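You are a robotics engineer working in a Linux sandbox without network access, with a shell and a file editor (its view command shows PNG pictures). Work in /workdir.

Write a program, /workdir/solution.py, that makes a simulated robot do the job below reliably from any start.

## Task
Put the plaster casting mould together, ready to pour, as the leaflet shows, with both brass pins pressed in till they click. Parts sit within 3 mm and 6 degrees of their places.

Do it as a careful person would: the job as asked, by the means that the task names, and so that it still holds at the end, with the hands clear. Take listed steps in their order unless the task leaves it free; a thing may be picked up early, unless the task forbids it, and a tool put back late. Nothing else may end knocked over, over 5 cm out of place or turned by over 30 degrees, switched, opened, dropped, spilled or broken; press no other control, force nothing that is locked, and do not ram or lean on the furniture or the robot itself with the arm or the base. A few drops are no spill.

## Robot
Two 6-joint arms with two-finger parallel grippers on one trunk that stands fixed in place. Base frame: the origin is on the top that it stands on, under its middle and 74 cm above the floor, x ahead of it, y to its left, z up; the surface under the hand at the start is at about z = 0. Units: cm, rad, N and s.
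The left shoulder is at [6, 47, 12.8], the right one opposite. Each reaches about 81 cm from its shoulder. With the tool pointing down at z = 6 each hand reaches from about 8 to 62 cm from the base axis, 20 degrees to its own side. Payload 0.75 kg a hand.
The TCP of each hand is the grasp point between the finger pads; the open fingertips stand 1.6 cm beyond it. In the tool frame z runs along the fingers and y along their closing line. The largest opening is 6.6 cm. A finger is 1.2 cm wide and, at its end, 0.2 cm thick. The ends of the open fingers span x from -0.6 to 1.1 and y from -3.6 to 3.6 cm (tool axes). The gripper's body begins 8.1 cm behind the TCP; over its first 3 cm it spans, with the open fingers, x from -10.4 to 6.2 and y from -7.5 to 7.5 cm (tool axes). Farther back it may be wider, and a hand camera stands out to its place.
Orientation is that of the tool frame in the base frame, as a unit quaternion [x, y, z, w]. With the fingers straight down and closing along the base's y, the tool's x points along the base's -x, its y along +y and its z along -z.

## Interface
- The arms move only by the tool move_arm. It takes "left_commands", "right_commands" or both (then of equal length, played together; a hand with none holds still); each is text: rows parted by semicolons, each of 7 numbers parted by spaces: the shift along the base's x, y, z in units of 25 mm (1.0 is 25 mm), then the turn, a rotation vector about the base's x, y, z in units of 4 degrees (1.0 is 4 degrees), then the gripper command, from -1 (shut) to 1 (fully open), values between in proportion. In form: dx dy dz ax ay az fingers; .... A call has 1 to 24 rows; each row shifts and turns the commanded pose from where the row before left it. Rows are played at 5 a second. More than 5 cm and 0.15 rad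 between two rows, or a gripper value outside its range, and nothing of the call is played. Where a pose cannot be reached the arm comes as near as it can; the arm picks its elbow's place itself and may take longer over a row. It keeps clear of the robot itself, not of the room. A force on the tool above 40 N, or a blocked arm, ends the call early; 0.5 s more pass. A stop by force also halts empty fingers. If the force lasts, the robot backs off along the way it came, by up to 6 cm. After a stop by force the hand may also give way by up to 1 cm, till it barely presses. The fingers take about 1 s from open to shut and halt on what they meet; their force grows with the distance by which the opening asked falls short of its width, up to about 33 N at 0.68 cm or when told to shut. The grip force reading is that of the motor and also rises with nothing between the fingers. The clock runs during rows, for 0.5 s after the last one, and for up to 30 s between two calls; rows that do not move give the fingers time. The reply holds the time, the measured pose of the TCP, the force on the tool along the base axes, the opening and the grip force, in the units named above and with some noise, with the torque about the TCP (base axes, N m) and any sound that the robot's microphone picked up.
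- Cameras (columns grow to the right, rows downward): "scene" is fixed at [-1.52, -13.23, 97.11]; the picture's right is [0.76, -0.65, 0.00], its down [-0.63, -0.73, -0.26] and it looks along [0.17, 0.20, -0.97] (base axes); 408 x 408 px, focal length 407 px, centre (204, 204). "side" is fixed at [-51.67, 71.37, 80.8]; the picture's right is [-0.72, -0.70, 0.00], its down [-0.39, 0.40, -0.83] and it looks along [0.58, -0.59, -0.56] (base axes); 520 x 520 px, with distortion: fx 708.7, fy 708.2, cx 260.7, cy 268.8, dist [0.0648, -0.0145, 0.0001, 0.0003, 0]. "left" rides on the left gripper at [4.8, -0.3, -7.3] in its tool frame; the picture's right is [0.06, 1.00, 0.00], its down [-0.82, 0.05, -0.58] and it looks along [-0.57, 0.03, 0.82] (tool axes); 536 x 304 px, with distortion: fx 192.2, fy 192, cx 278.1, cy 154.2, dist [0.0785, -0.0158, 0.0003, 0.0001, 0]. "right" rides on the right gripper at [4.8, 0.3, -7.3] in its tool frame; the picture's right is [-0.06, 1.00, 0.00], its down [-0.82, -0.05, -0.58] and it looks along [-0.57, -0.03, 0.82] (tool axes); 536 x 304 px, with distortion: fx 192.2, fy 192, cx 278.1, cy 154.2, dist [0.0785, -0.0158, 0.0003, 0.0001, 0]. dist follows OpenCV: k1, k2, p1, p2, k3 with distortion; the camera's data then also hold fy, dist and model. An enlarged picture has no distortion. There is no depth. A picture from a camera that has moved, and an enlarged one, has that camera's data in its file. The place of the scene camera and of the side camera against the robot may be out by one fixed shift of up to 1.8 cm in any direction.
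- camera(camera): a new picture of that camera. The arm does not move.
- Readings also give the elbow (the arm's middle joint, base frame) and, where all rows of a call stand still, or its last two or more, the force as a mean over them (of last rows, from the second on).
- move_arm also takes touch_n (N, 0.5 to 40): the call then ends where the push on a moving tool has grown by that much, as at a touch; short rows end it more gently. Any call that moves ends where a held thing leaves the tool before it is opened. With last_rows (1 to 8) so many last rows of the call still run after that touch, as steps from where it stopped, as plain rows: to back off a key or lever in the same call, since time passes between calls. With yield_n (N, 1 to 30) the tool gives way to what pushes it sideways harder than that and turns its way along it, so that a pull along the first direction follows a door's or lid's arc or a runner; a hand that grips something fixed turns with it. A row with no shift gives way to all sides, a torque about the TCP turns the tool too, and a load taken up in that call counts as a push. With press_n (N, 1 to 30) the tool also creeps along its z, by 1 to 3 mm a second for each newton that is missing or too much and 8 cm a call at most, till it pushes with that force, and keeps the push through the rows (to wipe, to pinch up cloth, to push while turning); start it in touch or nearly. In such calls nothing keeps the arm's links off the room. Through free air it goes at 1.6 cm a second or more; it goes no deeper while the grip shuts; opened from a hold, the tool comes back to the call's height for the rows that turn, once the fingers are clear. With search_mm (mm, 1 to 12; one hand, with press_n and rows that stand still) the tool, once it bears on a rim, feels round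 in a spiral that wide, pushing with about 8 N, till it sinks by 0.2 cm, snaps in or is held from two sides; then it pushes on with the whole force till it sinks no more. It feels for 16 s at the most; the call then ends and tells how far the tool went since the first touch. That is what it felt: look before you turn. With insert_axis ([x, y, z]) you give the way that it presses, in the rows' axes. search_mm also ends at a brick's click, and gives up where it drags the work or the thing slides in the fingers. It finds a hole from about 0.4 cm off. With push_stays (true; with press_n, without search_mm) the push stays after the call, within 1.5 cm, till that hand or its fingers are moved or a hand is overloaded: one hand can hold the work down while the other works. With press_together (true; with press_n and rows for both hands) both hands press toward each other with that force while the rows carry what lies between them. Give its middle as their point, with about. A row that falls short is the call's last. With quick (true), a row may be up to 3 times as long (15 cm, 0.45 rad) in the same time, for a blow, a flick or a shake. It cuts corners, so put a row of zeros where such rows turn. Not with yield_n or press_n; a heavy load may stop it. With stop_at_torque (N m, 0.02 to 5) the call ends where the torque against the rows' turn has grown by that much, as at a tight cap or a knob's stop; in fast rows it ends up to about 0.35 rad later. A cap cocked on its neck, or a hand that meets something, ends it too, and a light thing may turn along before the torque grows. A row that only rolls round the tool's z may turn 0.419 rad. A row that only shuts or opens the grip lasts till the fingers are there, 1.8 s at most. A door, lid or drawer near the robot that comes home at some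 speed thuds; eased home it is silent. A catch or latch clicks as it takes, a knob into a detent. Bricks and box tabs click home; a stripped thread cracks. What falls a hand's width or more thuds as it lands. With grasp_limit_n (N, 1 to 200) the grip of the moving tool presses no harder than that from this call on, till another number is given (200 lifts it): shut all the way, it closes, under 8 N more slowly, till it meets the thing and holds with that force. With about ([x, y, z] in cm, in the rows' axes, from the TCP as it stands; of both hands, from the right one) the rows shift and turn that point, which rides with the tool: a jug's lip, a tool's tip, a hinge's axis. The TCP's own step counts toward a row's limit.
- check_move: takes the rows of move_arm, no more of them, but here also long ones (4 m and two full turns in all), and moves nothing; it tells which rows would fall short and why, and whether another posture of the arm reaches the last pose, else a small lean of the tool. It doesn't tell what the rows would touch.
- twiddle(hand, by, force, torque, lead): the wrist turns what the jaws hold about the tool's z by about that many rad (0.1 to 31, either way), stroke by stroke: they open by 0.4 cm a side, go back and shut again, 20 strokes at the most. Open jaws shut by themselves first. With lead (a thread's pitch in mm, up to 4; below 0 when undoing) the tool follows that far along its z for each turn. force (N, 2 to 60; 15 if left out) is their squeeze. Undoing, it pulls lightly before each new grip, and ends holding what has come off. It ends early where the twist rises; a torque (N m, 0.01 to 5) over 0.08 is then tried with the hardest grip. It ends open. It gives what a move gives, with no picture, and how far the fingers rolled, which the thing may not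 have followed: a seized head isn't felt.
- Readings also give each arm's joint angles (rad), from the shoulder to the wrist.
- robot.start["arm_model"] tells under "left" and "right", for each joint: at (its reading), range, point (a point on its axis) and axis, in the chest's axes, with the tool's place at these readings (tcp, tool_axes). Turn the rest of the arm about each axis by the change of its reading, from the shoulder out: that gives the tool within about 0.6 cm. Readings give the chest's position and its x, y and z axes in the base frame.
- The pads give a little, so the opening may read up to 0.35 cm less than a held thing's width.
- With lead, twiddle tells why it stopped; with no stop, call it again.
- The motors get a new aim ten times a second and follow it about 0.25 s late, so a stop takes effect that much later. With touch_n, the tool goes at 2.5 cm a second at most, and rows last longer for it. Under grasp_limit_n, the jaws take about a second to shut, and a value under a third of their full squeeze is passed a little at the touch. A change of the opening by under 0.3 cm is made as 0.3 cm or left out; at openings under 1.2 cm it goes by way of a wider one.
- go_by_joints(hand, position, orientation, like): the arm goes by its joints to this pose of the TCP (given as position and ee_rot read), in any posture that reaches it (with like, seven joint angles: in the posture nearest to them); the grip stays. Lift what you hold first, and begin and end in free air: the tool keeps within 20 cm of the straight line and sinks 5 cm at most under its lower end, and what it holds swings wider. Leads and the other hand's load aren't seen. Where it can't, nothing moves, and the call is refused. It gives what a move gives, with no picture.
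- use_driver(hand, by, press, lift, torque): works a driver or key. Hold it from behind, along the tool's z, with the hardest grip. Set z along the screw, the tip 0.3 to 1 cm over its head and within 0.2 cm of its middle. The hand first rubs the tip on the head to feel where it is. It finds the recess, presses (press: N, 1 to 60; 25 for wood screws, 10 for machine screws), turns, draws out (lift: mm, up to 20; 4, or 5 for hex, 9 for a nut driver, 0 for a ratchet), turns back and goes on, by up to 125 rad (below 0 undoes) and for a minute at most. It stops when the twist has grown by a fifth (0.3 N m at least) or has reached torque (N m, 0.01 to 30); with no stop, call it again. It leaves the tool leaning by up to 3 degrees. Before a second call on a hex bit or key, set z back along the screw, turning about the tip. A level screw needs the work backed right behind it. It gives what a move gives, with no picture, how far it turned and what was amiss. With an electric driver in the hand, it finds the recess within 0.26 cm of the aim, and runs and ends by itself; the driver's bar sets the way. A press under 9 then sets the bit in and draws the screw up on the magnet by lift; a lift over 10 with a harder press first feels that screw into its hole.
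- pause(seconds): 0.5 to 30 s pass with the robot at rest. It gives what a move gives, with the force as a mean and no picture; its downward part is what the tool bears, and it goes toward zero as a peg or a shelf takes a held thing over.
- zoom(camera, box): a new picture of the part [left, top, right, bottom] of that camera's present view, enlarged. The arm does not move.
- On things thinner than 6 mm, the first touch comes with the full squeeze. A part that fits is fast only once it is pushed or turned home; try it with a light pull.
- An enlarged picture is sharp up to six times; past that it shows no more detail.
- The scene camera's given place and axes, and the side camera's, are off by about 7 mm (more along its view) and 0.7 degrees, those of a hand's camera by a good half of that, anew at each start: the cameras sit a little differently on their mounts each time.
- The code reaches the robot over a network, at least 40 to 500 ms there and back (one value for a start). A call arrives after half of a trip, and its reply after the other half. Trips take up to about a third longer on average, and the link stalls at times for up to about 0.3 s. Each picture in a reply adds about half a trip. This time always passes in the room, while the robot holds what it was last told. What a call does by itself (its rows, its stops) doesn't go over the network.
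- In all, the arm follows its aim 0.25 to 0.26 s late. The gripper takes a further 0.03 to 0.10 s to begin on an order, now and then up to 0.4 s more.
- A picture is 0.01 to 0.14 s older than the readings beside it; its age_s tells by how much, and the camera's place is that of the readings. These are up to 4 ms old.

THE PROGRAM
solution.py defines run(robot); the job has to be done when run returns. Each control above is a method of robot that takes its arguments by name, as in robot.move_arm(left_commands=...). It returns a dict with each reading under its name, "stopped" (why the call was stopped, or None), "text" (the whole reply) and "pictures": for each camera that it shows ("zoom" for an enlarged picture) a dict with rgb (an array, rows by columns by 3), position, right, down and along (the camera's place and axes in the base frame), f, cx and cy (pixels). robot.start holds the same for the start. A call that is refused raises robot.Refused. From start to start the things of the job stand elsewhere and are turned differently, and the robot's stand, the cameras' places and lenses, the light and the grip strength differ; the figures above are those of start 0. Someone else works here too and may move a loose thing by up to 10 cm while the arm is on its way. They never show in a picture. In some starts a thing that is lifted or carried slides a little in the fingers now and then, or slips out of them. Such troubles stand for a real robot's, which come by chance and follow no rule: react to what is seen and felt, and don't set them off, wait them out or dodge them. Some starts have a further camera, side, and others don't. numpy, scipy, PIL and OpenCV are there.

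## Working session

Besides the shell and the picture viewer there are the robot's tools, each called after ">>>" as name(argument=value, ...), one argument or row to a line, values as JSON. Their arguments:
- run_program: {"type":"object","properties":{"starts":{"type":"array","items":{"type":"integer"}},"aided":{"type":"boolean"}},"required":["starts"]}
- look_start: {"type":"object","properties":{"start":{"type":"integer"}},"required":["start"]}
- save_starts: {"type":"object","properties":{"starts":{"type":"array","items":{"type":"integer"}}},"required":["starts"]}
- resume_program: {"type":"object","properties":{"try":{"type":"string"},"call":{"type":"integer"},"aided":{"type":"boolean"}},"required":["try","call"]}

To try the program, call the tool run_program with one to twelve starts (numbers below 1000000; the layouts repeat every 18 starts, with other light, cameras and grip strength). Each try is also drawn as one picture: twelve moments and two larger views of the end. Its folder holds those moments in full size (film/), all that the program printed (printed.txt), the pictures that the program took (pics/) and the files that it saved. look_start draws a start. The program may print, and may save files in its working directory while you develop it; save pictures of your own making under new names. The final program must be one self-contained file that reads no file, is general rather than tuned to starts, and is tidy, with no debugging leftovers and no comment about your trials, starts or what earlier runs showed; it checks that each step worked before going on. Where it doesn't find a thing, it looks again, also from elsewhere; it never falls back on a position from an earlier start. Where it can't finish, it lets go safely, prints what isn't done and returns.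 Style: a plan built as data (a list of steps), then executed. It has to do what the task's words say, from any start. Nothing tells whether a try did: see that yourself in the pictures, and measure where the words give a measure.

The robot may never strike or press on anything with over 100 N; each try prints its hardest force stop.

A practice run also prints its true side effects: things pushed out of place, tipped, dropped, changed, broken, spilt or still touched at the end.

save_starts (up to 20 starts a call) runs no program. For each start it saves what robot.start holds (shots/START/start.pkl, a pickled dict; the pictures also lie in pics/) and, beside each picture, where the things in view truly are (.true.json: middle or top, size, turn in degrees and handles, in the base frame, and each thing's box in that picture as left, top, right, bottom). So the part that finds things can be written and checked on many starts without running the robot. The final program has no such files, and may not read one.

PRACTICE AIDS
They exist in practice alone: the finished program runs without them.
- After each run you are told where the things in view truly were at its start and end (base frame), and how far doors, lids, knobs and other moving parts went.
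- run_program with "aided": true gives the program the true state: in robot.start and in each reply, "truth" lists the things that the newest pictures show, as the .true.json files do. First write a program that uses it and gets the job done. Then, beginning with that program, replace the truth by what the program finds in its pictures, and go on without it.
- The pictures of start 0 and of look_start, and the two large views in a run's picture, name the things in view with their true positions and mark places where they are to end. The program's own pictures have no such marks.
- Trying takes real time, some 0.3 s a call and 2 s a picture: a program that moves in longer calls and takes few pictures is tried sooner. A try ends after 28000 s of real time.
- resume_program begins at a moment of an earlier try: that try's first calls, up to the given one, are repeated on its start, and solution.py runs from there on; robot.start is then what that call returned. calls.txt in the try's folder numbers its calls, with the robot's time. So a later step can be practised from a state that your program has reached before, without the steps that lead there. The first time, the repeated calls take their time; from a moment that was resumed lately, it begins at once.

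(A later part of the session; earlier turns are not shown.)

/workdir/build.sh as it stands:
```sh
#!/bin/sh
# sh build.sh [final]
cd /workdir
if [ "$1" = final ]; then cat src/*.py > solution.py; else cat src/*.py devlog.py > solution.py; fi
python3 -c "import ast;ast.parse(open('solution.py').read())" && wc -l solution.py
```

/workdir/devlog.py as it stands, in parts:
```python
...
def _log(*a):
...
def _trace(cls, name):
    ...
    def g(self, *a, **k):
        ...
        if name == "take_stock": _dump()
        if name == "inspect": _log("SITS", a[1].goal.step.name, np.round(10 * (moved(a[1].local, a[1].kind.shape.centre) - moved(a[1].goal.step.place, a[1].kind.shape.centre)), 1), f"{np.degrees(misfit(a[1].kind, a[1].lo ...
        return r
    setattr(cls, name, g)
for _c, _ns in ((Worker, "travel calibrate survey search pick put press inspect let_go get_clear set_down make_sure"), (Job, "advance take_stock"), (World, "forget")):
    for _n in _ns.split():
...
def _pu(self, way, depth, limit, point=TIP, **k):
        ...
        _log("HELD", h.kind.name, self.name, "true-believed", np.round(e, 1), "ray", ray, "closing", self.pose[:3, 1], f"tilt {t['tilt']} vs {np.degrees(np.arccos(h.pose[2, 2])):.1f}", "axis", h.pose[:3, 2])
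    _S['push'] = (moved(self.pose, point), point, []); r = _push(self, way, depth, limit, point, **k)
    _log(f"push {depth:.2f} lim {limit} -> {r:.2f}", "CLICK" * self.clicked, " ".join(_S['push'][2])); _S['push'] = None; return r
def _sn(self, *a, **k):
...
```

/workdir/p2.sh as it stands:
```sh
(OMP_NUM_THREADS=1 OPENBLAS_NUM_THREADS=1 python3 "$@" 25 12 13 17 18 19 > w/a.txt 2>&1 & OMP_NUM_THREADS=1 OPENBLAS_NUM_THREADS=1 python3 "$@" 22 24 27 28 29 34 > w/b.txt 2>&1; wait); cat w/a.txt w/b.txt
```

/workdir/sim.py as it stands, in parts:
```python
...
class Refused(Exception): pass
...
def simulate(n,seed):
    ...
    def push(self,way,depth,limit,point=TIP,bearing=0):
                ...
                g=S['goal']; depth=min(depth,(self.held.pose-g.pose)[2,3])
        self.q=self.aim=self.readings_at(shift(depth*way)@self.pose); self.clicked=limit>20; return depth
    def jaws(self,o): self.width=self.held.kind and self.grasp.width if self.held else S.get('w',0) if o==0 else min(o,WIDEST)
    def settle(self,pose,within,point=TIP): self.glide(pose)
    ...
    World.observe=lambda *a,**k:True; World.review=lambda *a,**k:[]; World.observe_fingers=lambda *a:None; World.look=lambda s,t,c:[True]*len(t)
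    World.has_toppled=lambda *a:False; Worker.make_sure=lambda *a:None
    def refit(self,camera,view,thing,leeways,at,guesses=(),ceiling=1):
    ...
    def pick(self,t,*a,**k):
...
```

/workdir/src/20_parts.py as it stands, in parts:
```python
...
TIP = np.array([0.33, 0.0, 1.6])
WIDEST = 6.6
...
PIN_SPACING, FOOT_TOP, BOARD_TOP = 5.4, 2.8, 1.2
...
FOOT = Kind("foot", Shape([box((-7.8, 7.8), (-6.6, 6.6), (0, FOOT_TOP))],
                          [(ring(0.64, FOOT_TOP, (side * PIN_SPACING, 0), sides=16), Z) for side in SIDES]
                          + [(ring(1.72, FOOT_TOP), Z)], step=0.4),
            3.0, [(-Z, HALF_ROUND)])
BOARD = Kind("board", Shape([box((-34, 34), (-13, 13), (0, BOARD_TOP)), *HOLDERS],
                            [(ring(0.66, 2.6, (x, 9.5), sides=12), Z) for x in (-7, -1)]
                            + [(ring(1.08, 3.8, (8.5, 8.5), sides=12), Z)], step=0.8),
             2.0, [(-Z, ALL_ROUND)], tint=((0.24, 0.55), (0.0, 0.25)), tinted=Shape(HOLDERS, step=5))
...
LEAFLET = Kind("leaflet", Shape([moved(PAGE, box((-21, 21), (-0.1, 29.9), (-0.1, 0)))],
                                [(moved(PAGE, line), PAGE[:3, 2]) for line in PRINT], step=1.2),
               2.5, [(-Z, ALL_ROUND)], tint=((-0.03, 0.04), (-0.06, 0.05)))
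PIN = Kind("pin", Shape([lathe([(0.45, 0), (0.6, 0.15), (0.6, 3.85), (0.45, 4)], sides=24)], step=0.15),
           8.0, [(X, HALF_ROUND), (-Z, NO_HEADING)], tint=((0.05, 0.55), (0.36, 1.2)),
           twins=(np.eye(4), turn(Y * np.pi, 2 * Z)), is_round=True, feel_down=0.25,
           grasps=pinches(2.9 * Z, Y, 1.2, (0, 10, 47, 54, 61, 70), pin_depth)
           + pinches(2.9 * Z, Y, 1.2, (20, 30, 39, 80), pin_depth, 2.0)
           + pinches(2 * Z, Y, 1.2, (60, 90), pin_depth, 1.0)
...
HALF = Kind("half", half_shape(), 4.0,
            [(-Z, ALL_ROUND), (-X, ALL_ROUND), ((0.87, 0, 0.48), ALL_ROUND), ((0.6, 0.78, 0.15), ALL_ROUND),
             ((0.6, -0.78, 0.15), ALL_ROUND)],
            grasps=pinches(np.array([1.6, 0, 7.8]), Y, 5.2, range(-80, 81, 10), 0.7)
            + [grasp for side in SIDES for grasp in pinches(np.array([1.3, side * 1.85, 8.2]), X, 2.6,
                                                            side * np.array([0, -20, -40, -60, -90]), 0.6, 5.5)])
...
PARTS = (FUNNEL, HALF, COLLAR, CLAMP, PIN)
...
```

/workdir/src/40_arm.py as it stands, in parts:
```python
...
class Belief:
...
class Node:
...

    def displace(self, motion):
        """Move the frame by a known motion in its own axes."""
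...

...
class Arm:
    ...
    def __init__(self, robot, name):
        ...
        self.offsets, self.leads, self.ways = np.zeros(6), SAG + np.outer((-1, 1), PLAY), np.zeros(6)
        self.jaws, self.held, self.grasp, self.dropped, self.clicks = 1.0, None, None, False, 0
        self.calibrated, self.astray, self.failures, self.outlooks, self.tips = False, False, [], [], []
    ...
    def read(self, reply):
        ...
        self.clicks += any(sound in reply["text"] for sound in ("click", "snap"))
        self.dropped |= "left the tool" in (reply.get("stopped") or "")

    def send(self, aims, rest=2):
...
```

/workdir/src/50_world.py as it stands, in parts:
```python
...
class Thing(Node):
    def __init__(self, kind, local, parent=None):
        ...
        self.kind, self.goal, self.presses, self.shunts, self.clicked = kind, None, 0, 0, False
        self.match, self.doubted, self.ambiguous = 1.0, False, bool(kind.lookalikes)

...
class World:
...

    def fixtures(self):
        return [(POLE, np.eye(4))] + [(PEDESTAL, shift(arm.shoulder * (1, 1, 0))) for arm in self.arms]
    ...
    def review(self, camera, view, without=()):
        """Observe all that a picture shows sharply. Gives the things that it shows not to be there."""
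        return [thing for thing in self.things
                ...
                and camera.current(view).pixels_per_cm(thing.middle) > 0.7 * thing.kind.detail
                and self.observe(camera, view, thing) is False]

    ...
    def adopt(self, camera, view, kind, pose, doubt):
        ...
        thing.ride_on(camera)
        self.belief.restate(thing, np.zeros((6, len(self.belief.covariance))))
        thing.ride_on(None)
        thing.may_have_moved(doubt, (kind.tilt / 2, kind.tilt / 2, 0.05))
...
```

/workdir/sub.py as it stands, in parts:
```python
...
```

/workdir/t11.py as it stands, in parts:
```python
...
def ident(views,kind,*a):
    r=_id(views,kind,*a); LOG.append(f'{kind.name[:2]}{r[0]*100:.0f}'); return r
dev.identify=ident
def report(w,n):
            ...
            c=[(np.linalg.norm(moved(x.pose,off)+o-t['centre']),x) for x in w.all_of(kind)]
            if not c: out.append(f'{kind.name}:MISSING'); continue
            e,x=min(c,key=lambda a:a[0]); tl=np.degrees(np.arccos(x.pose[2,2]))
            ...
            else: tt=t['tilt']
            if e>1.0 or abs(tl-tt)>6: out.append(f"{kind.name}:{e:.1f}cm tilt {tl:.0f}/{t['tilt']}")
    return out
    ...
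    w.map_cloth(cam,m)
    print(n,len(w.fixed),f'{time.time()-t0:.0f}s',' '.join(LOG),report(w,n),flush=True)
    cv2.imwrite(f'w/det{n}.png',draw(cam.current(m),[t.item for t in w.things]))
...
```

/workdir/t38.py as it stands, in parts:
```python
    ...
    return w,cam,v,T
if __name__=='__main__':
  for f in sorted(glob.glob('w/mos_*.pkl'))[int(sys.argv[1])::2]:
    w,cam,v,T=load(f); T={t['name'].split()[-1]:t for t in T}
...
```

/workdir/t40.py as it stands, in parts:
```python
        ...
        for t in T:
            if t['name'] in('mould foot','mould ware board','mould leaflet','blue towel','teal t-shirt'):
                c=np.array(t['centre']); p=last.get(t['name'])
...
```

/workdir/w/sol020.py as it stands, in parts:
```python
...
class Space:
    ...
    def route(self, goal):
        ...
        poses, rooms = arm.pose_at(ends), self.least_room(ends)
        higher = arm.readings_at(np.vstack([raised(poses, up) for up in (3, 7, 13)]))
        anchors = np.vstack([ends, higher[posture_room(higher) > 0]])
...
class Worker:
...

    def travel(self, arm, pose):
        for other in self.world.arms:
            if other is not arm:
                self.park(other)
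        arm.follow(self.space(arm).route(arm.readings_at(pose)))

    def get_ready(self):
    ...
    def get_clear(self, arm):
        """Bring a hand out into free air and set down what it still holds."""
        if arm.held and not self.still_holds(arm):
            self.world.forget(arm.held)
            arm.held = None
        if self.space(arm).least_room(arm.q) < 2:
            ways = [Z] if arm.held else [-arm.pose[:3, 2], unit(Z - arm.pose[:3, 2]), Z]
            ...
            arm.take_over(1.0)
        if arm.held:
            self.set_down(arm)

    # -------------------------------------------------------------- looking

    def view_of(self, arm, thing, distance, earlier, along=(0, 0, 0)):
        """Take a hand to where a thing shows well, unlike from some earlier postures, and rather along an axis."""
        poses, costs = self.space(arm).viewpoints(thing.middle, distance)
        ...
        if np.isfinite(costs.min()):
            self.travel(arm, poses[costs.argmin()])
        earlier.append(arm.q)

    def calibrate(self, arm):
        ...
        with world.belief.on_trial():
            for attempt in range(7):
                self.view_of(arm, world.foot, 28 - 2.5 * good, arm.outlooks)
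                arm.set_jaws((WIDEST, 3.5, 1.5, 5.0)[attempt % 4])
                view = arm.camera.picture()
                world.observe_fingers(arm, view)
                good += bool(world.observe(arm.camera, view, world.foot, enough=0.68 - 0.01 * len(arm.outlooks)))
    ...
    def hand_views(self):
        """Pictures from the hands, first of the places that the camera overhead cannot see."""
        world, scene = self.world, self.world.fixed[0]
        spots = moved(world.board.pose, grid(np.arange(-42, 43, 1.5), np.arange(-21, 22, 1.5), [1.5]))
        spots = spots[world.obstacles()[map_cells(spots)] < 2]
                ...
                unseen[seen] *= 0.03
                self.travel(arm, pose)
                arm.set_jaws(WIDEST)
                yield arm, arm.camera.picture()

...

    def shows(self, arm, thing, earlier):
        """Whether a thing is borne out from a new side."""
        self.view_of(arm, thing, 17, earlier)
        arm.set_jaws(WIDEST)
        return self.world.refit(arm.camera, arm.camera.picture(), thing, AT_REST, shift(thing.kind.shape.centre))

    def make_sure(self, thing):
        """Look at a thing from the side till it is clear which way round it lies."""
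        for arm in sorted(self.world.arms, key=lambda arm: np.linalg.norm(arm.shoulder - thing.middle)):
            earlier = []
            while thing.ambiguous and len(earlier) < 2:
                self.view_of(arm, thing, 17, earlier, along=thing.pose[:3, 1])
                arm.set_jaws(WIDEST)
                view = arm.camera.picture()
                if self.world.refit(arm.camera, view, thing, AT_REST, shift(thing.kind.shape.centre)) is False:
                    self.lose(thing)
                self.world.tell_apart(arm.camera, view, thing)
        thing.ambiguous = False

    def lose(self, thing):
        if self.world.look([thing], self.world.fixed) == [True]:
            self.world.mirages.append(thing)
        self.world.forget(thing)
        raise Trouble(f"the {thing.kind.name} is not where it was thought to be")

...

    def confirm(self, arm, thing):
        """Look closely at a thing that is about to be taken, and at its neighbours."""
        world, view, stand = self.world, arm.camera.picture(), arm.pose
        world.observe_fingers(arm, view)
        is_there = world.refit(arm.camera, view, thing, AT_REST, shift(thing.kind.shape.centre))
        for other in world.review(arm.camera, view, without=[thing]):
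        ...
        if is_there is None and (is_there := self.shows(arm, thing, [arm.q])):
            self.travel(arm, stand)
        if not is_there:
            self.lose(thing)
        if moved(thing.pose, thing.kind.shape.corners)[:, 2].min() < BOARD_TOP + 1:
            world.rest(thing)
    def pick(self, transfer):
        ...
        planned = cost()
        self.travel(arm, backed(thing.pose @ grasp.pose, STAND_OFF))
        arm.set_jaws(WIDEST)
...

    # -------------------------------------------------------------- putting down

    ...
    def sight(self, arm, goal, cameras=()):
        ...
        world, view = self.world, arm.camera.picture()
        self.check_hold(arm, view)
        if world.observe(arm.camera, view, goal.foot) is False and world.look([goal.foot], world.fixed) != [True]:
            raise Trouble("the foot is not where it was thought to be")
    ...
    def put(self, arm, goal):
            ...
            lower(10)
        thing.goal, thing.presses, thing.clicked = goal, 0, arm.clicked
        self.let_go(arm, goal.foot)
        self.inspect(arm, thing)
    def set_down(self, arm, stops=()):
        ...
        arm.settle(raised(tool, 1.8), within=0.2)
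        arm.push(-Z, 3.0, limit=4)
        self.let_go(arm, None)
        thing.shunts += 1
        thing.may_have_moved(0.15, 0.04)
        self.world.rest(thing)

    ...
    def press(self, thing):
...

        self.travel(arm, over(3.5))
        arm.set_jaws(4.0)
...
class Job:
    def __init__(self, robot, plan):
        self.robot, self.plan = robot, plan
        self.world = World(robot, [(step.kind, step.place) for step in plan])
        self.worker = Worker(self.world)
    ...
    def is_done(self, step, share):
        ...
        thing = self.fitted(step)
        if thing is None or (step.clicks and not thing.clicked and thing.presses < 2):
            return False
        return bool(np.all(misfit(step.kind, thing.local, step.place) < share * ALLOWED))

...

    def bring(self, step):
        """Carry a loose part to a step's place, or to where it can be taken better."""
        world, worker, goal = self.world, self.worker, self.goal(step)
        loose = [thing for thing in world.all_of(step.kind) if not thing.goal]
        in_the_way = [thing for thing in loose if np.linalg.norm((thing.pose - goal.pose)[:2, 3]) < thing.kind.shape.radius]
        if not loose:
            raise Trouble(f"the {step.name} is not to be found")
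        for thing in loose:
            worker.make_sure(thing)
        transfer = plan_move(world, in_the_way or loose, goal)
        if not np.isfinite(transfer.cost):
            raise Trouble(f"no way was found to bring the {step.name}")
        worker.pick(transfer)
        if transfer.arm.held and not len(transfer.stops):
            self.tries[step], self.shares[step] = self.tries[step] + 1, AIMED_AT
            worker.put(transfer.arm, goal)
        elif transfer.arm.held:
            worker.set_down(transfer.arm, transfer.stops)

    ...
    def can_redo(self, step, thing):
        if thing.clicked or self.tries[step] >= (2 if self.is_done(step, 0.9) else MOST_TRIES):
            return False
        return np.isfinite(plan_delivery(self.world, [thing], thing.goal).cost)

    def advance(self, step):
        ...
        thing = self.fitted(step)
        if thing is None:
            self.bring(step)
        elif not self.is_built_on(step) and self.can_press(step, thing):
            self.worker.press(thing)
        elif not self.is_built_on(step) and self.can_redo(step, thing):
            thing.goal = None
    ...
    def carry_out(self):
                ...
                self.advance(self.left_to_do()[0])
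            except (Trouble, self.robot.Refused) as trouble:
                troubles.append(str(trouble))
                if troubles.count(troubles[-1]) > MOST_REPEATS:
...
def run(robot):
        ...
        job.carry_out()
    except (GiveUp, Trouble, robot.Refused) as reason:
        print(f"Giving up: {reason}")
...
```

```bash
cd /workdir && cat > e1.py <<'E'
from sub import *
sub('40_','''self.jaws, self.held, self.grasp, self.dropped, self.clicks = 1.0, None, None, False, 0''','''self.jaws, self.held, self.grasp, self.clicks = 1.0, None, None, 0''')
sub('40_','''        self.dropped |= "left the tool" in (reply.get("stopped") or "")
''','')
sub('40_','''    def displace(self, motion):''','''    def fix(self, local):
        """Take the frame to be at a pose on its parent for certain."""
        self.belief.restate(self, np.zeros((6, len(self.belief.covariance))))
        self.local = local

    def displace(self, motion):''')
sub('50_','''        self.belief.restate(thing, np.zeros((6, len(self.belief.covariance))))
''','''        thing.fix(thing.local)
''')
sub('50_','''        """Observe all that a picture shows sharply. Gives the things that it shows not to be there."""''',
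'''        """Observe all that a picture shows sharply. Gives the loose things that it shows not to be there."""''')
sub('50_','''                and self.observe(camera, view, thing) is False]''','''                and self.observe(camera, view, thing) is False and not thing.clicked]''')
sub('50_','''    def fixtures(self):''','''    def is_over_foot(self, thing):
        return np.all(np.abs(moved(inverse(self.foot.pose), thing.middle)[:2]) < FOOT.shape.corners.max(0)[:2])

    def fixtures(self):''')
sub('60_','''        higher = arm.readings_at(''','''        if rooms[1] < -0.4:
            raise Trouble(f"the {arm.name} hand has no room where it is to go")
        higher = arm.readings_at(''')
# ---- skills
sub('70_','''    def travel(self, arm, pose):
        for other in self.world.arms:
            if other is not arm:
                self.park(other)
        arm.follow(self.space(arm).route(arm.readings_at(pose)))
''','''    def travel(self, arm, pose, opening=None):
        """Take a hand to a pose. To have an opening there, its fingers shut before it goes, or open afterwards."""
        for other in self.world.arms:
            if other is not arm:
                self.park(other)
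        if opening is not None and opening < arm.width:
            arm.set_jaws(opening)
        arm.follow(self.space(arm).route(arm.readings_at(pose)))
        if opening is not None:
            arm.set_jaws(opening)
''')
sub('70_','''        if arm.held and not self.still_holds(arm):
            self.world.forget(arm.held)
            arm.held = None
''','''        if arm.held:
            arm.send([], rest=4)
            if not self.still_holds(arm):
                self.world.forget(arm.held)
                arm.held = None
''')
sub('70_','''            self.travel(arm, poses[costs.argmin()])
        earlier.append(arm.q)
''','''            self.travel(arm, poses[costs.argmin()], WIDEST)
        earlier.append(arm.q)
        return arm.camera.picture()
''')
sub('70_','''"""Take a hand to where a thing shows well, unlike from some earlier postures, and rather along an axis."""''',
'''"""A hand's picture of a thing from where it shows well, unlike some earlier postures, rather along an axis."""''')
sub('70_','''            for attempt in range(7):
                self.view_of(arm, world.foot, 28 - 2.5 * good, arm.outlooks)
                arm.set_jaws((WIDEST, 3.5, 1.5, 5.0)[attempt % 4])
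                view = arm.camera.picture()
''','''            for _ in range(7):
                view = self.view_of(arm, world.foot, 28 - 2.5 * good, arm.outlooks)
''')
sub('70_','''        """Pictures from the hands, first of the places that the camera overhead cannot see."""
        world, scene = self.world, self.world.fixed[0]
''','''        """Pictures from the hands: of the mould, and then first of places that the camera overhead cannot see."""
        world, scene = self.world, self.world.fixed[0]
        if any(thing.goal for thing in world.things):
            for arm in world.arms:
                yield arm, self.view_of(arm, world.foot, 26, [])
''')
sub('70_','''                self.travel(arm, pose)
                arm.set_jaws(WIDEST)
''','''                self.travel(arm, pose, WIDEST)
''')
between('70_','''    def shows(self''','''    def lose(self''','''    def shows(self, arm, thing, earlier):
        """Whether a thing is borne out from a new side."""
        view = self.view_of(arm, thing, 17, earlier)
        return self.world.refit(arm.camera, view, thing, AT_REST, shift(thing.kind.shape.centre))

    def nearest_first(self, thing):
        return sorted(self.world.arms, key=lambda arm: np.linalg.norm(arm.shoulder - thing.middle))

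    def make_sure(self, thing):
        """Look at a thing from the side till it is clear which way round it lies."""
        for arm in self.nearest_first(thing):
            earlier = []
            while thing.ambiguous and len(earlier) < 2:
                view = self.view_of(arm, thing, 17, earlier, along=thing.pose[:3, :3] @ thing.kind.telling)
                if self.world.refit(arm.camera, view, thing, AT_REST, shift(thing.kind.shape.centre)) is False:
                    self.lose(thing)
                self.world.tell_apart(arm.camera, view, thing)
        thing.ambiguous = False

    def look_again(self, thing):
        if not self.shows(self.nearest_first(thing)[0], thing, thing.outlooks):
            self.lose(thing)

''')
sub('50_','''self.match, self.doubted, self.ambiguous = 1.0, False, bool(kind.lookalikes)''','''self.match, self.doubted, self.ambiguous, self.outlooks = 1.0, False, bool(kind.lookalikes), []''')
sub('70_','''    def confirm(self, arm, thing):
        """Look closely at a thing that is about to be taken, and at its neighbours."""
        world, view, stand = self.world, arm.camera.picture(), arm.pose
        world.observe_fingers(arm, view)
''','''    def confirm(self, arm, thing, opening):
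        """Look closely at a thing that is about to be taken, and at its neighbours."""
        world, view, stand = self.world, arm.camera.picture(), arm.pose
''')
sub('70_','''            self.travel(arm, stand)
''','''            self.travel(arm, stand, opening)
''')
sub('70_','''        if moved(thing.pose, thing.kind.shape.corners)[:, 2].min() < BOARD_TOP + 1:''','''        if thing.bottom < BOARD_TOP + 1:''')
between('70_','''        self.travel(arm, backed(thing.pose @ grasp.pose, STAND_OFF))''','''    # -------------------------------------------------------------- putting down''','''        self.travel(arm, backed(thing.pose @ grasp.pose, STAND_OFF), grasp.opening)
        self.confirm(arm, thing, grasp.opening)
        if cost() > planned + 1.5:
            return
        arm.settle(backed(thing.pose @ grasp.pose, 2.4), within=0.15)
        if self.world.look([thing], [arm.camera]) == [False]:
            raise Trouble(f"the {kind.name} has gone from under the hand")
        arm.settle(backed(thing.pose @ grasp.pose, 1.2), within=0.09)
        way = (thing.pose @ grasp.pose - arm.pose)[:3, 3]
        blocked = arm.push(unit(way), np.linalg.norm(way), limit=4) < np.linalg.norm(way) - 0.7
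        if not blocked:
            arm.push(-Z, kind.feel_down, limit=2)
            arm.set_jaws(0)
        if blocked or not -0.5 < arm.width - grasp.width < 0.35:
            arm.failures.append(thing.pose @ grasp.pose)
            arm.set_jaws(max(grasp.opening, arm.width + 0.4 * (not blocked)))
            raise Trouble(f"the fingers did not get the {kind.name}")
        arm.held, arm.grasp, thing.goal, thing.match = thing, grasp, None, 1.0
        thing.ride_on(arm)
        thing.loosen(spread((0.05, 0.2, 0.05), (0.06, 0.04, 0.06)), arm.pose @ shift(TIP))
        self.lift(arm)

    def lift(self, arm):
        """Raise the part just taken. If it is seen to have slid in the fingers, it goes back to be taken anew."""
        thing = arm.held
        pinched = moved(inverse(thing.local), TIP)
        arm.glide(raised(arm.pose, LIFT), pace=0.3)
        if not self.sees_held(arm, arm.camera.picture()) or np.linalg.norm(moved(thing.local, pinched) - TIP) > 0.7:
            if self.still_holds(arm):
                self.lower_and_leave(arm, LIFT + 0.3)
            raise Trouble(f"the {thing.kind.name} has slid in the {arm.name} hand")

    @staticmethod
    def still_holds(arm):
        return arm.width > min(0.6 * arm.grasp.width, 1.5)

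    def sees_held(self, arm, view):
        """See how the part lies in the fingers. Tells whether it is still there."""
        thing, pinch = arm.held, inverse(arm.held.local) @ shift(TIP)
        return self.still_holds(arm) and self.world.refit(arm.camera, view, thing, IN_FINGERS, pinch,
                                                          ceiling=thing.match + 0.04) is not False

''')
sub('70_','''        self.check_hold(arm, view)
''','''        if not self.sees_held(arm, view):
            raise Trouble(f"the {goal.step.name} has slipped in the {arm.name} hand")
''')
sub('70_','''        thing.goal, thing.presses, thing.clicked = goal, 0, arm.clicked
''','''        thing.goal, thing.presses = goal, 0
''')
sub('70_','''        arm.push(-Z, 3.0, limit=4)
        self.let_go(arm, None)
        thing.shunts += 1
        thing.may_have_moved(0.15, 0.04)
''','''        self.lower_and_leave(arm, 3.0)
        thing.shunts += 1

    def lower_and_leave(self, arm, depth):
        thing = arm.held
        arm.push(-Z, depth, limit=4)
        self.let_go(arm, None)
        thing.may_have_moved(0.15, 0.04)
''')
sub('70_','''                self.view_of(arm, thing, 17, earlier)
                thing.local = home
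            arm.set_jaws(WIDEST)
            view = arm.camera.picture()
''','''                view = self.view_of(arm, thing, 17, earlier)
                thing.local = home
            else:
                arm.set_jaws(WIDEST)
                view = arm.camera.picture()
''')
between('70_','''        self.travel(arm, over(3.5))''',None,'''        self.travel(arm, over(3.5), 0.0)
        if world.look([goal.foot, thing], [arm.camera])[1] is False:
            return self.inspect(arm, thing)
        clicks, force = arm.clicks, goal.step.press if travel > 0.15 else min(goal.step.press, 18)
        arm.settle(over(0.4), within=0.08, point=touches[k])
        gone = arm.push(-Z, travel + 1.1, force, touches[k]) if arm.clicks == clicks else 0.0
        thing.clicked = goal.step.clicks and arm.clicks > clicks
        if thing.clicked:
            thing.fix(goal.step.place)
            thing.may_have_moved(0.05, 0.02)
        elif gone > travel + 1.0:
            world.forget(thing)
            raise Trouble(f"the fingertips did not meet the {thing.kind.name}")
        if goal.step.slides:
            way = (moved(goal.pose, top) - moved(thing.pose, top)) * (1, 1, 0)
            arm.push(unit(way), np.linalg.norm(way), 7, touches[k], bearing=5)
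        arm.glide(raised(arm.pose, 1.0), pace=0.2)
        arm.glide(over(3.5))
        if not thing.clicked:
            self.inspect(arm, thing)
''')
# ---- main
sub('80_','''        if thing is None or (step.clicks and not thing.clicked and thing.presses < 2):
            return False
''','''        if thing is None:
            return False
        if step.clicks and not thing.clicked:
            return (thing.local - step.place)[2, 3] < 0.2 * share and (thing.presses > 0 or self.is_built_on(step))
''')
sub('80_','''        return bool(np.all(misfit(step.kind, thing.local, step.place) < share * ALLOWED))''','''        return thing.clicked or np.all(misfit(step.kind, thing.local, step.place) < share * ALLOWED)''')
between('80_','''    def bring(self''','''        worker.pick(transfer)''','''    def bring(self, step):
        """Carry a loose part to a step's place or to where it can be taken better, or else out of the way."""
        world, worker, goal = self.world, self.worker, self.goal(step)
        loose = [thing for thing in world.all_of(step.kind) if not thing.goal]
        if not loose:
            raise Trouble(f"the {step.name} is not to be found")
        strays = [thing for thing in world.things if thing.kind in PARTS and not thing.goal and world.is_over_foot(thing)]
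        for thing in loose + strays:
            worker.make_sure(thing)
        transfers = [plan_transfer(world, thing, None, resting_places(world, thing))
                     for thing in strays if thing not in loose]
        transfers.append(plan_move(world, [thing for thing in loose if thing in strays] or loose, goal))
        transfer = next((transfer for transfer in transfers if np.isfinite(transfer.cost)), None)
        if transfer is None:
            for thing in loose:
                worker.look_again(thing)
            raise Trouble(f"no way was found to bring the {step.name}")
''')
sub('80_','''        if thing.clicked or self.tries[step] >= (2 if self.is_done(step, 0.9) else MOST_TRIES):
            return False
''','''        is_fast = step.clicks and (thing.local - step.place)[2, 3] < 0.28
        if is_fast or self.tries[step] >= (2 if self.is_done(step, 0.9) else MOST_TRIES):
            return False
''')
sub('80_','''            except (Trouble, self.robot.Refused) as trouble:
                troubles''','''            except self.setbacks as trouble:
                troubles''')
sub('80_','''            except (Trouble, self.robot.Refused) as trouble:
                print(f"The''','''            except self.setbacks as trouble:
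                print(f"The''')
sub('80_','''        self.robot, self.plan = robot, plan
''','''        self.plan, self.setbacks = plan, (Trouble, robot.Refused, ValueError, cv2.error)
''')
sub('80_','''    except (GiveUp, Trouble, robot.Refused) as reason:''','''    except (GiveUp, *job.setbacks) as reason:''')
sub('devlog.py','''_S['push'] = (moved(self.pose, point), point, []); r = _push''','''c = self.clicks; _S['push'] = (moved(self.pose, point), point, []); r = _push''')
sub('devlog.py','''"CLICK" * self.clicked''','''"CLICK" * (self.clicks - c)''')
sub('devlog.py','''        if name == "inspect": _log("SITS"''','''        if name == "inspect" or (name == "press" and a[0].clicked): a = (0, a[-1]); _log("SITS"''')
sub('devlog.py','''"travel calibrate survey search pick put press inspect let_go get_clear set_down make_sure"''','''"travel calibrate survey search pick put press inspect let_go get_clear set_down make_sure look_again lower_and_leave"''')
sub('sim.py','self.clicked=limit>20;','self.clicks+=limit>20;')
sub('sim.py','Worker.make_sure=lambda *a:None','Worker.make_sure=Worker.look_again=lambda *a:None')
sub('sim.py',"def jaws(self,o):","Arm.send=lambda *a,**k:None\n    def jaws(self,o):")
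E
python3 e1.py; sh build.sh; sed -n '/def push/,/return gone/p' src/40_arm.py; timeout 560 sh p2.sh sim.py brief seed=1
```

```text
2533 solution.py
    def push(self, way, depth, limit, point=TIP, bearing=0.0):
        """Go along a direction by `depth`, or till a click, or till a force of `limit` gets the tool no farther.

        It bears down meanwhile with a force of `bearing`, tells how far it went, and leaves the arm at ease.
        """
        start, first, gone, force, clicks = self.pose, self.q, 0.0, 0.0, self.clicks
        ways = self.readings_at(shift(min(depth, 1.0) * way) @ start) - first
        lead = self.lead(ways * (np.abs(ways) > 0.001))
        while gone < depth - 0.07 and force <= limit and self.clicks == clicks and np.linalg.norm(self.force) < 34:
            ahead = self.readings_at(shift(min(gone + 0.22, depth) * way) @ start)
            self.send([ahead + lead + (force * way - bearing * Z) @ self.slopes_at(point)[:3] / STIFFNESS])
            before, gone = gone, way @ (moved(self.pose, point) - moved(start, point))
            force = max(force + 3.0 * (gone - before < 0.06) - 3.0 * (gone - before > 0.3), 0.0)
        if force or bearing:
            self.send(self.paced([self.aim, self.q + self.leads.mean(0)], 0.5))
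        return gone
25 (7) s1 9s cl:r90w2c8.0 n=10
12 (12) s1 13s n=11
13 (13) s1 10s n=10
17 (17) s1 8s n=10
18 (0) s1 9s cl:l32w3c7.7 n=8
19 (1) s1 14s n=11
22 (4) s1 15s cl:l90w2c7.9 n=11
24 (6) s1 48s ha:l40w3c21.4> ha:r60w5c10.0 cl:r105w3c20.2> cl:r75w2c8.0 n=14
27 (9) s1 11s n=11
28 (10) s1 12s n=11
29 (11) s1 16s cl:l32w3c7.7 n=11
34 (16) s1 7s n=8
```

```bash
cd /workdir && python3 - <<'E'
from sub import *
sub('70_','kind.feel_down, limit=2)','kind.feel_down, limit=4)')
E
cat > t42.py <<'E'
"""offline detection on saved mosaics: python3 t42.py 0|1 [glob]"""
from t38 import *
import dev,gc
NAMES={'foot':FOOT,'board':BOARD,'leaflet':LEAFLET,'half':HALF,'collar':COLLAR,'funnel':FUNNEL,'clamp':CLAMP,'pin':PIN}
_id=dev.identify
def ident(views,kind,*a):
    r=_id(views,kind,*a)
    if kind in (HALF,COLLAR): LOG.append(f'{kind.name[:2]}{r[0]*100:.0f}')
    return r
dev.identify=ident
def report(w,T):
    out=[]; o=np.array([t for t in T if t['name']=='mould foot'][0]['centre'])-w.foot.middle; o[2]=0
    for t in T:
        kind=NAMES.get(t['name'].split()[-1])
        if not kind: continue
        off={BOARD:(0,0,1.9),LEAFLET:(0,0,13.3)}.get(kind,kind.shape.centre)
        c=[(np.linalg.norm(moved(x.pose,off)+o-t['centre']),x) for x in w.all_of(kind)]
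        if not c: out.append(f'{kind.name}:MISSING'); continue
        e,x=min(c,key=lambda a:a[0]); tl=np.degrees(np.arccos(x.pose[2,2])); tt=t['tilt']
        if kind is PIN: tl=min(tl,180-tl); tt=min(tt,180-tt)
        if e>1.0 or abs(tl-tt)>6: out.append(f"{kind.name}:{e:.1f}cm tilt {tl:.0f}/{t['tilt']}")
        if kind is COLLAR and x.ambiguous: out.append('collar?')
    return out
if __name__=='__main__':
  for f in sorted(glob.glob((sys.argv+['w/mos_*.pkl'])[2]))[int(sys.argv[1])::2]:
    LOG=[]; t0=time.time(); w,cam,v,T=load(f,WANTED); print(f[6:-4],f'{time.time()-t0:.0f}s',' '.join(LOG),report(w,T),flush=True); del w,cam,v; gc.collect()
E
cat > p3.sh <<'E'
export OMP_NUM_THREADS=1 OPENBLAS_NUM_THREADS=1; s=$1; shift; (python3 $s 0 "$@" > w/a.txt 2>&1 & python3 $s 1 "$@" > w/b.txt 2>&1; wait); cat w/a.txt w/b.txt | cut -c1-170
E
timeout 570 sh p3.sh t42.py
```

```text
018_0 21s ha67 ha70 co79 []
018_2 22s ha69 ha57 co63 co56 co22 co21 co30 co29 co16 co25 ['collar?']
018_7 19s ha65 ha56 ha18 ha24 ha23 ha20 ha16 co82 []
019_10 22s ha65 ha58 co67 co60 co28 co19 co29 co23 co28 co40 ['clamp:0.7cm tilt 91/108', 'pin:5.7cm tilt 88/90']
019_12 22s ha57 ha66 co81 []
019_14 20s ha62 ha63 co82 []
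019_16 20s ha67 ha22 ha46 ha17 ha23 ha23 ha17 co81 []
019_3 19s ha68 ha61 co68 co65 []
019_5 21s ha65 ha66 co78 ['collar:0.5cm tilt 18/0', 'pin:7.8cm tilt 90/90']
020_109 31s ha13 ha65 ha18 ha17 ha14 ha15 ha25 ha72 co87 ['pin:22.5cm tilt 88/90']
020_113 22s ha66 ha63 co76 ['pin:7.8cm tilt 90/90']
020_115 19s ha68 ha57 co83 []
020_117 21s ha57 ha57 co74 ['pin:19.0cm tilt 90/90']
020_120 19s ha59 ha29 ha65 co84 []
020_123 18s ha63 ha60 co81 ['collar:0.4cm tilt 16/0', 'pin:14.2cm tilt 90/90']
018_1 31s ha70 ha41 ha13 ha31 ha17 ha15 ha15 ha63 co81 ['pin:22.5cm tilt 89/90']
018_6 22s ha68 ha60 co84 ['pin:31.6cm tilt 90/90']
018_8 19s ha67 ha69 co79 ['pin:15.1cm tilt 90/90']
019_11 23s ha56 ha58 ha28 ha14 ha14 ha15 ha17 co23 co80 []
019_13 19s ha63 ha62 co81 ['funnel:0.3cm tilt 90/81', 'pin:MISSING', 'pin:MISSING']
019_15 23s ha60 ha68 co84 ['pin:14.1cm tilt 90/90']
019_17 17s ha68 ha69 co69 co65 ['pin:0.6cm tilt 88/127']
019_4 19s ha62 ha60 co64 co64 ['clamp:0.5cm tilt 13/0', 'collar?']
019_9 23s ha61 ha64 co72 ['collar:0.4cm tilt 9/19']
020_111 22s ha62 ha63 co61 co54 co20 co28 co28 co18 co12 co25 []
020_114 19s ha72 ha57 co79 ['pin:31.6cm tilt 90/90']
020_116 16s ha68 ha63 co80 []
020_119 19s ha62 ha65 co79 []
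020_121 19s ha56 ha59 co81 ['pin:6.8cm tilt 90/90']
020_124 21s ha64 ha58 co83 []
```

```bash
cd /workdir && for r in 019_start5 020_start109 020_start113 020_start117 020_start123 019_start13 020_start121 020_start114 018_start8 019_start15; do echo $r $(awk '$1<45' runs/$r/log.txt | grep "adopt \(pin\|collar\)\|> search" | sed 's/  */ /g; s/^ *\([0-9]*\) [0-9.]* /\1 /; s/adopt //'); done
```

```text
019_start5 11 collar@[ 28.1 -27.6 1. ] tilt 20 11 pin@[24.9 -3.5 0.8] tilt 89 12 pin@[17.8 -0.1 1.2] tilt 90
020_start109 12 collar@[ 25.8 -18.5 3.2] tilt 0 13 pin@[ 31.4 -18.2 1.3] tilt 88 14 pin@[25.4 3.6 0.6] tilt 88
020_start113 12 collar@[ 27.7 -25.8 2.7] tilt 1 13 pin@[17.9 0.8 0.8] tilt 85 14 pin@[25.1 -2.7 0.2] tilt 83
020_start117 15 collar@[66.9 4.1 2.5] tilt 19 15 pin@[38.5 -5.3 1.3] tilt 88 16 pin@[39.7 14. 1.1] tilt 90
020_start123 10 collar@[60.2 2.4 1.5] tilt 17 10 pin@[49.6 -0.6 0.8] tilt 90 11 pin@[ 44.4 -14.2 1.8] tilt 91
019_start13 11 collar@[ 12.7 -16.9 3. ] tilt 0 12 pin@[ 18.4 -18.2 1. ] tilt 90 13 pin@[ 24.8 -15.5 1.1] tilt 90
020_start121 12 collar@[ 11. -15.7 3.2] tilt 0 12 pin@[ 16.6 -17.1 1. ] tilt 90 13 pin@[ 23.3 -14.8 0.2] tilt 91
020_start114 10 collar@[46.1 10.7 3.1] tilt 1 11 pin@[43.4 16.9 0.8] tilt 88 19 pin@[ 35.1 -13.6 0.9] tilt 93
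018_start8 10 collar@[ 20.6 -23.9 2.6] tilt 0 11 pin@[24.7 -0.2 1.1] tilt 91 11 pin@[ 19.9 -14.6 1.1] tilt 91
019_start15 11 collar@[61.4 3. 2.6] tilt 1 12 pin@[50.3 0.1 0.8] tilt 91 14 pin@[ 45.2 -13.2 1.5] tilt 90
```

```bash
cd /workdir && for r in 019_start13 020_start113 020_start123; do awk '$1<20' runs/$r/log.txt | grep "identify pin" | sed 's/  */ /g' | tr '\n' ';'; echo; done; sed -i 's/if kind in (HALF,COLLAR): LOG/if kind.name in os.environ.get("K","half collar"): LOG/' t42.py; K=pin python3 t42.py 0 'w/mos_019_13.pkl';  K=pin python3 t42.py 0 'w/mos_020_113.pkl'; K=pin python3 t42.py 0 'w/mos_020_123.pkl'
```

```text
 11 15.4 identify pin [ 18.3 -18.1 0.8] 0.68; 12 15.4 identify pin [ 18.3 -18.1 0.8] 0.90; 12 15.4 identify pin [ 24.8 -15.4 0.8] 0.65; 13 15.4 identify pin [ 24.8 -15.4 0.8] 0.78;
 12 14.0 identify pin [17.9 0.7 0.8] 0.69; 13 14.0 identify pin [17.9 0.7 0.8] 0.72; 13 14.0 identify pin [24.9 -2.6 0.8] 0.69; 14 14.0 identify pin [24.9 -2.6 0.8] 0.82;
 10 12.7 identify pin [49.7 -0.7 0.8] 0.75; 10 12.7 identify pin [ 44.1 -14.1 0.8] 0.65; 11 12.7 identify pin [ 44.1 -14.1 0.8] 0.87;
019_13 20s pi69 pi53 pi65 pi55 pi68 pi55 pi65 pi55 pi0 ['funnel:0.3cm tilt 90/81', 'pin:MISSING', 'pin:MISSING']
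020_113 21s pi69 pi45 pi69 pi61 pi68 pi51 pi69 pi60 pi25 pi69 pi52 pi0 ['pin:7.8cm tilt 90/90']
020_123 18s pi75 pi65 pi50 pi65 pi50 pi0 pi0 pi31 pi58 pi58 ['collar:0.4cm tilt 16/0', 'pin:14.2cm tilt 90/90']
```

```bash
cd /workdir && sh build.sh && wc -l src/*.py solution.py && python3 -c "import solution" && ls runs | tail -15
```

```text
2533 solution.py
   203 src/10_geometry.py
   168 src/20_parts.py
   394 src/30_vision.py
   320 src/40_arm.py
   465 src/50_world.py
   274 src/60_planner.py
   403 src/70_skills.py
   176 src/80_main.py
  2533 solution.py
  4936 total
019_start4
019_start5
019_start9
020_start109
020_start111
020_start113
020_start114
020_start115
020_start116
020_start117
020_start119
020_start120
020_start121
020_start123
020_start124
```

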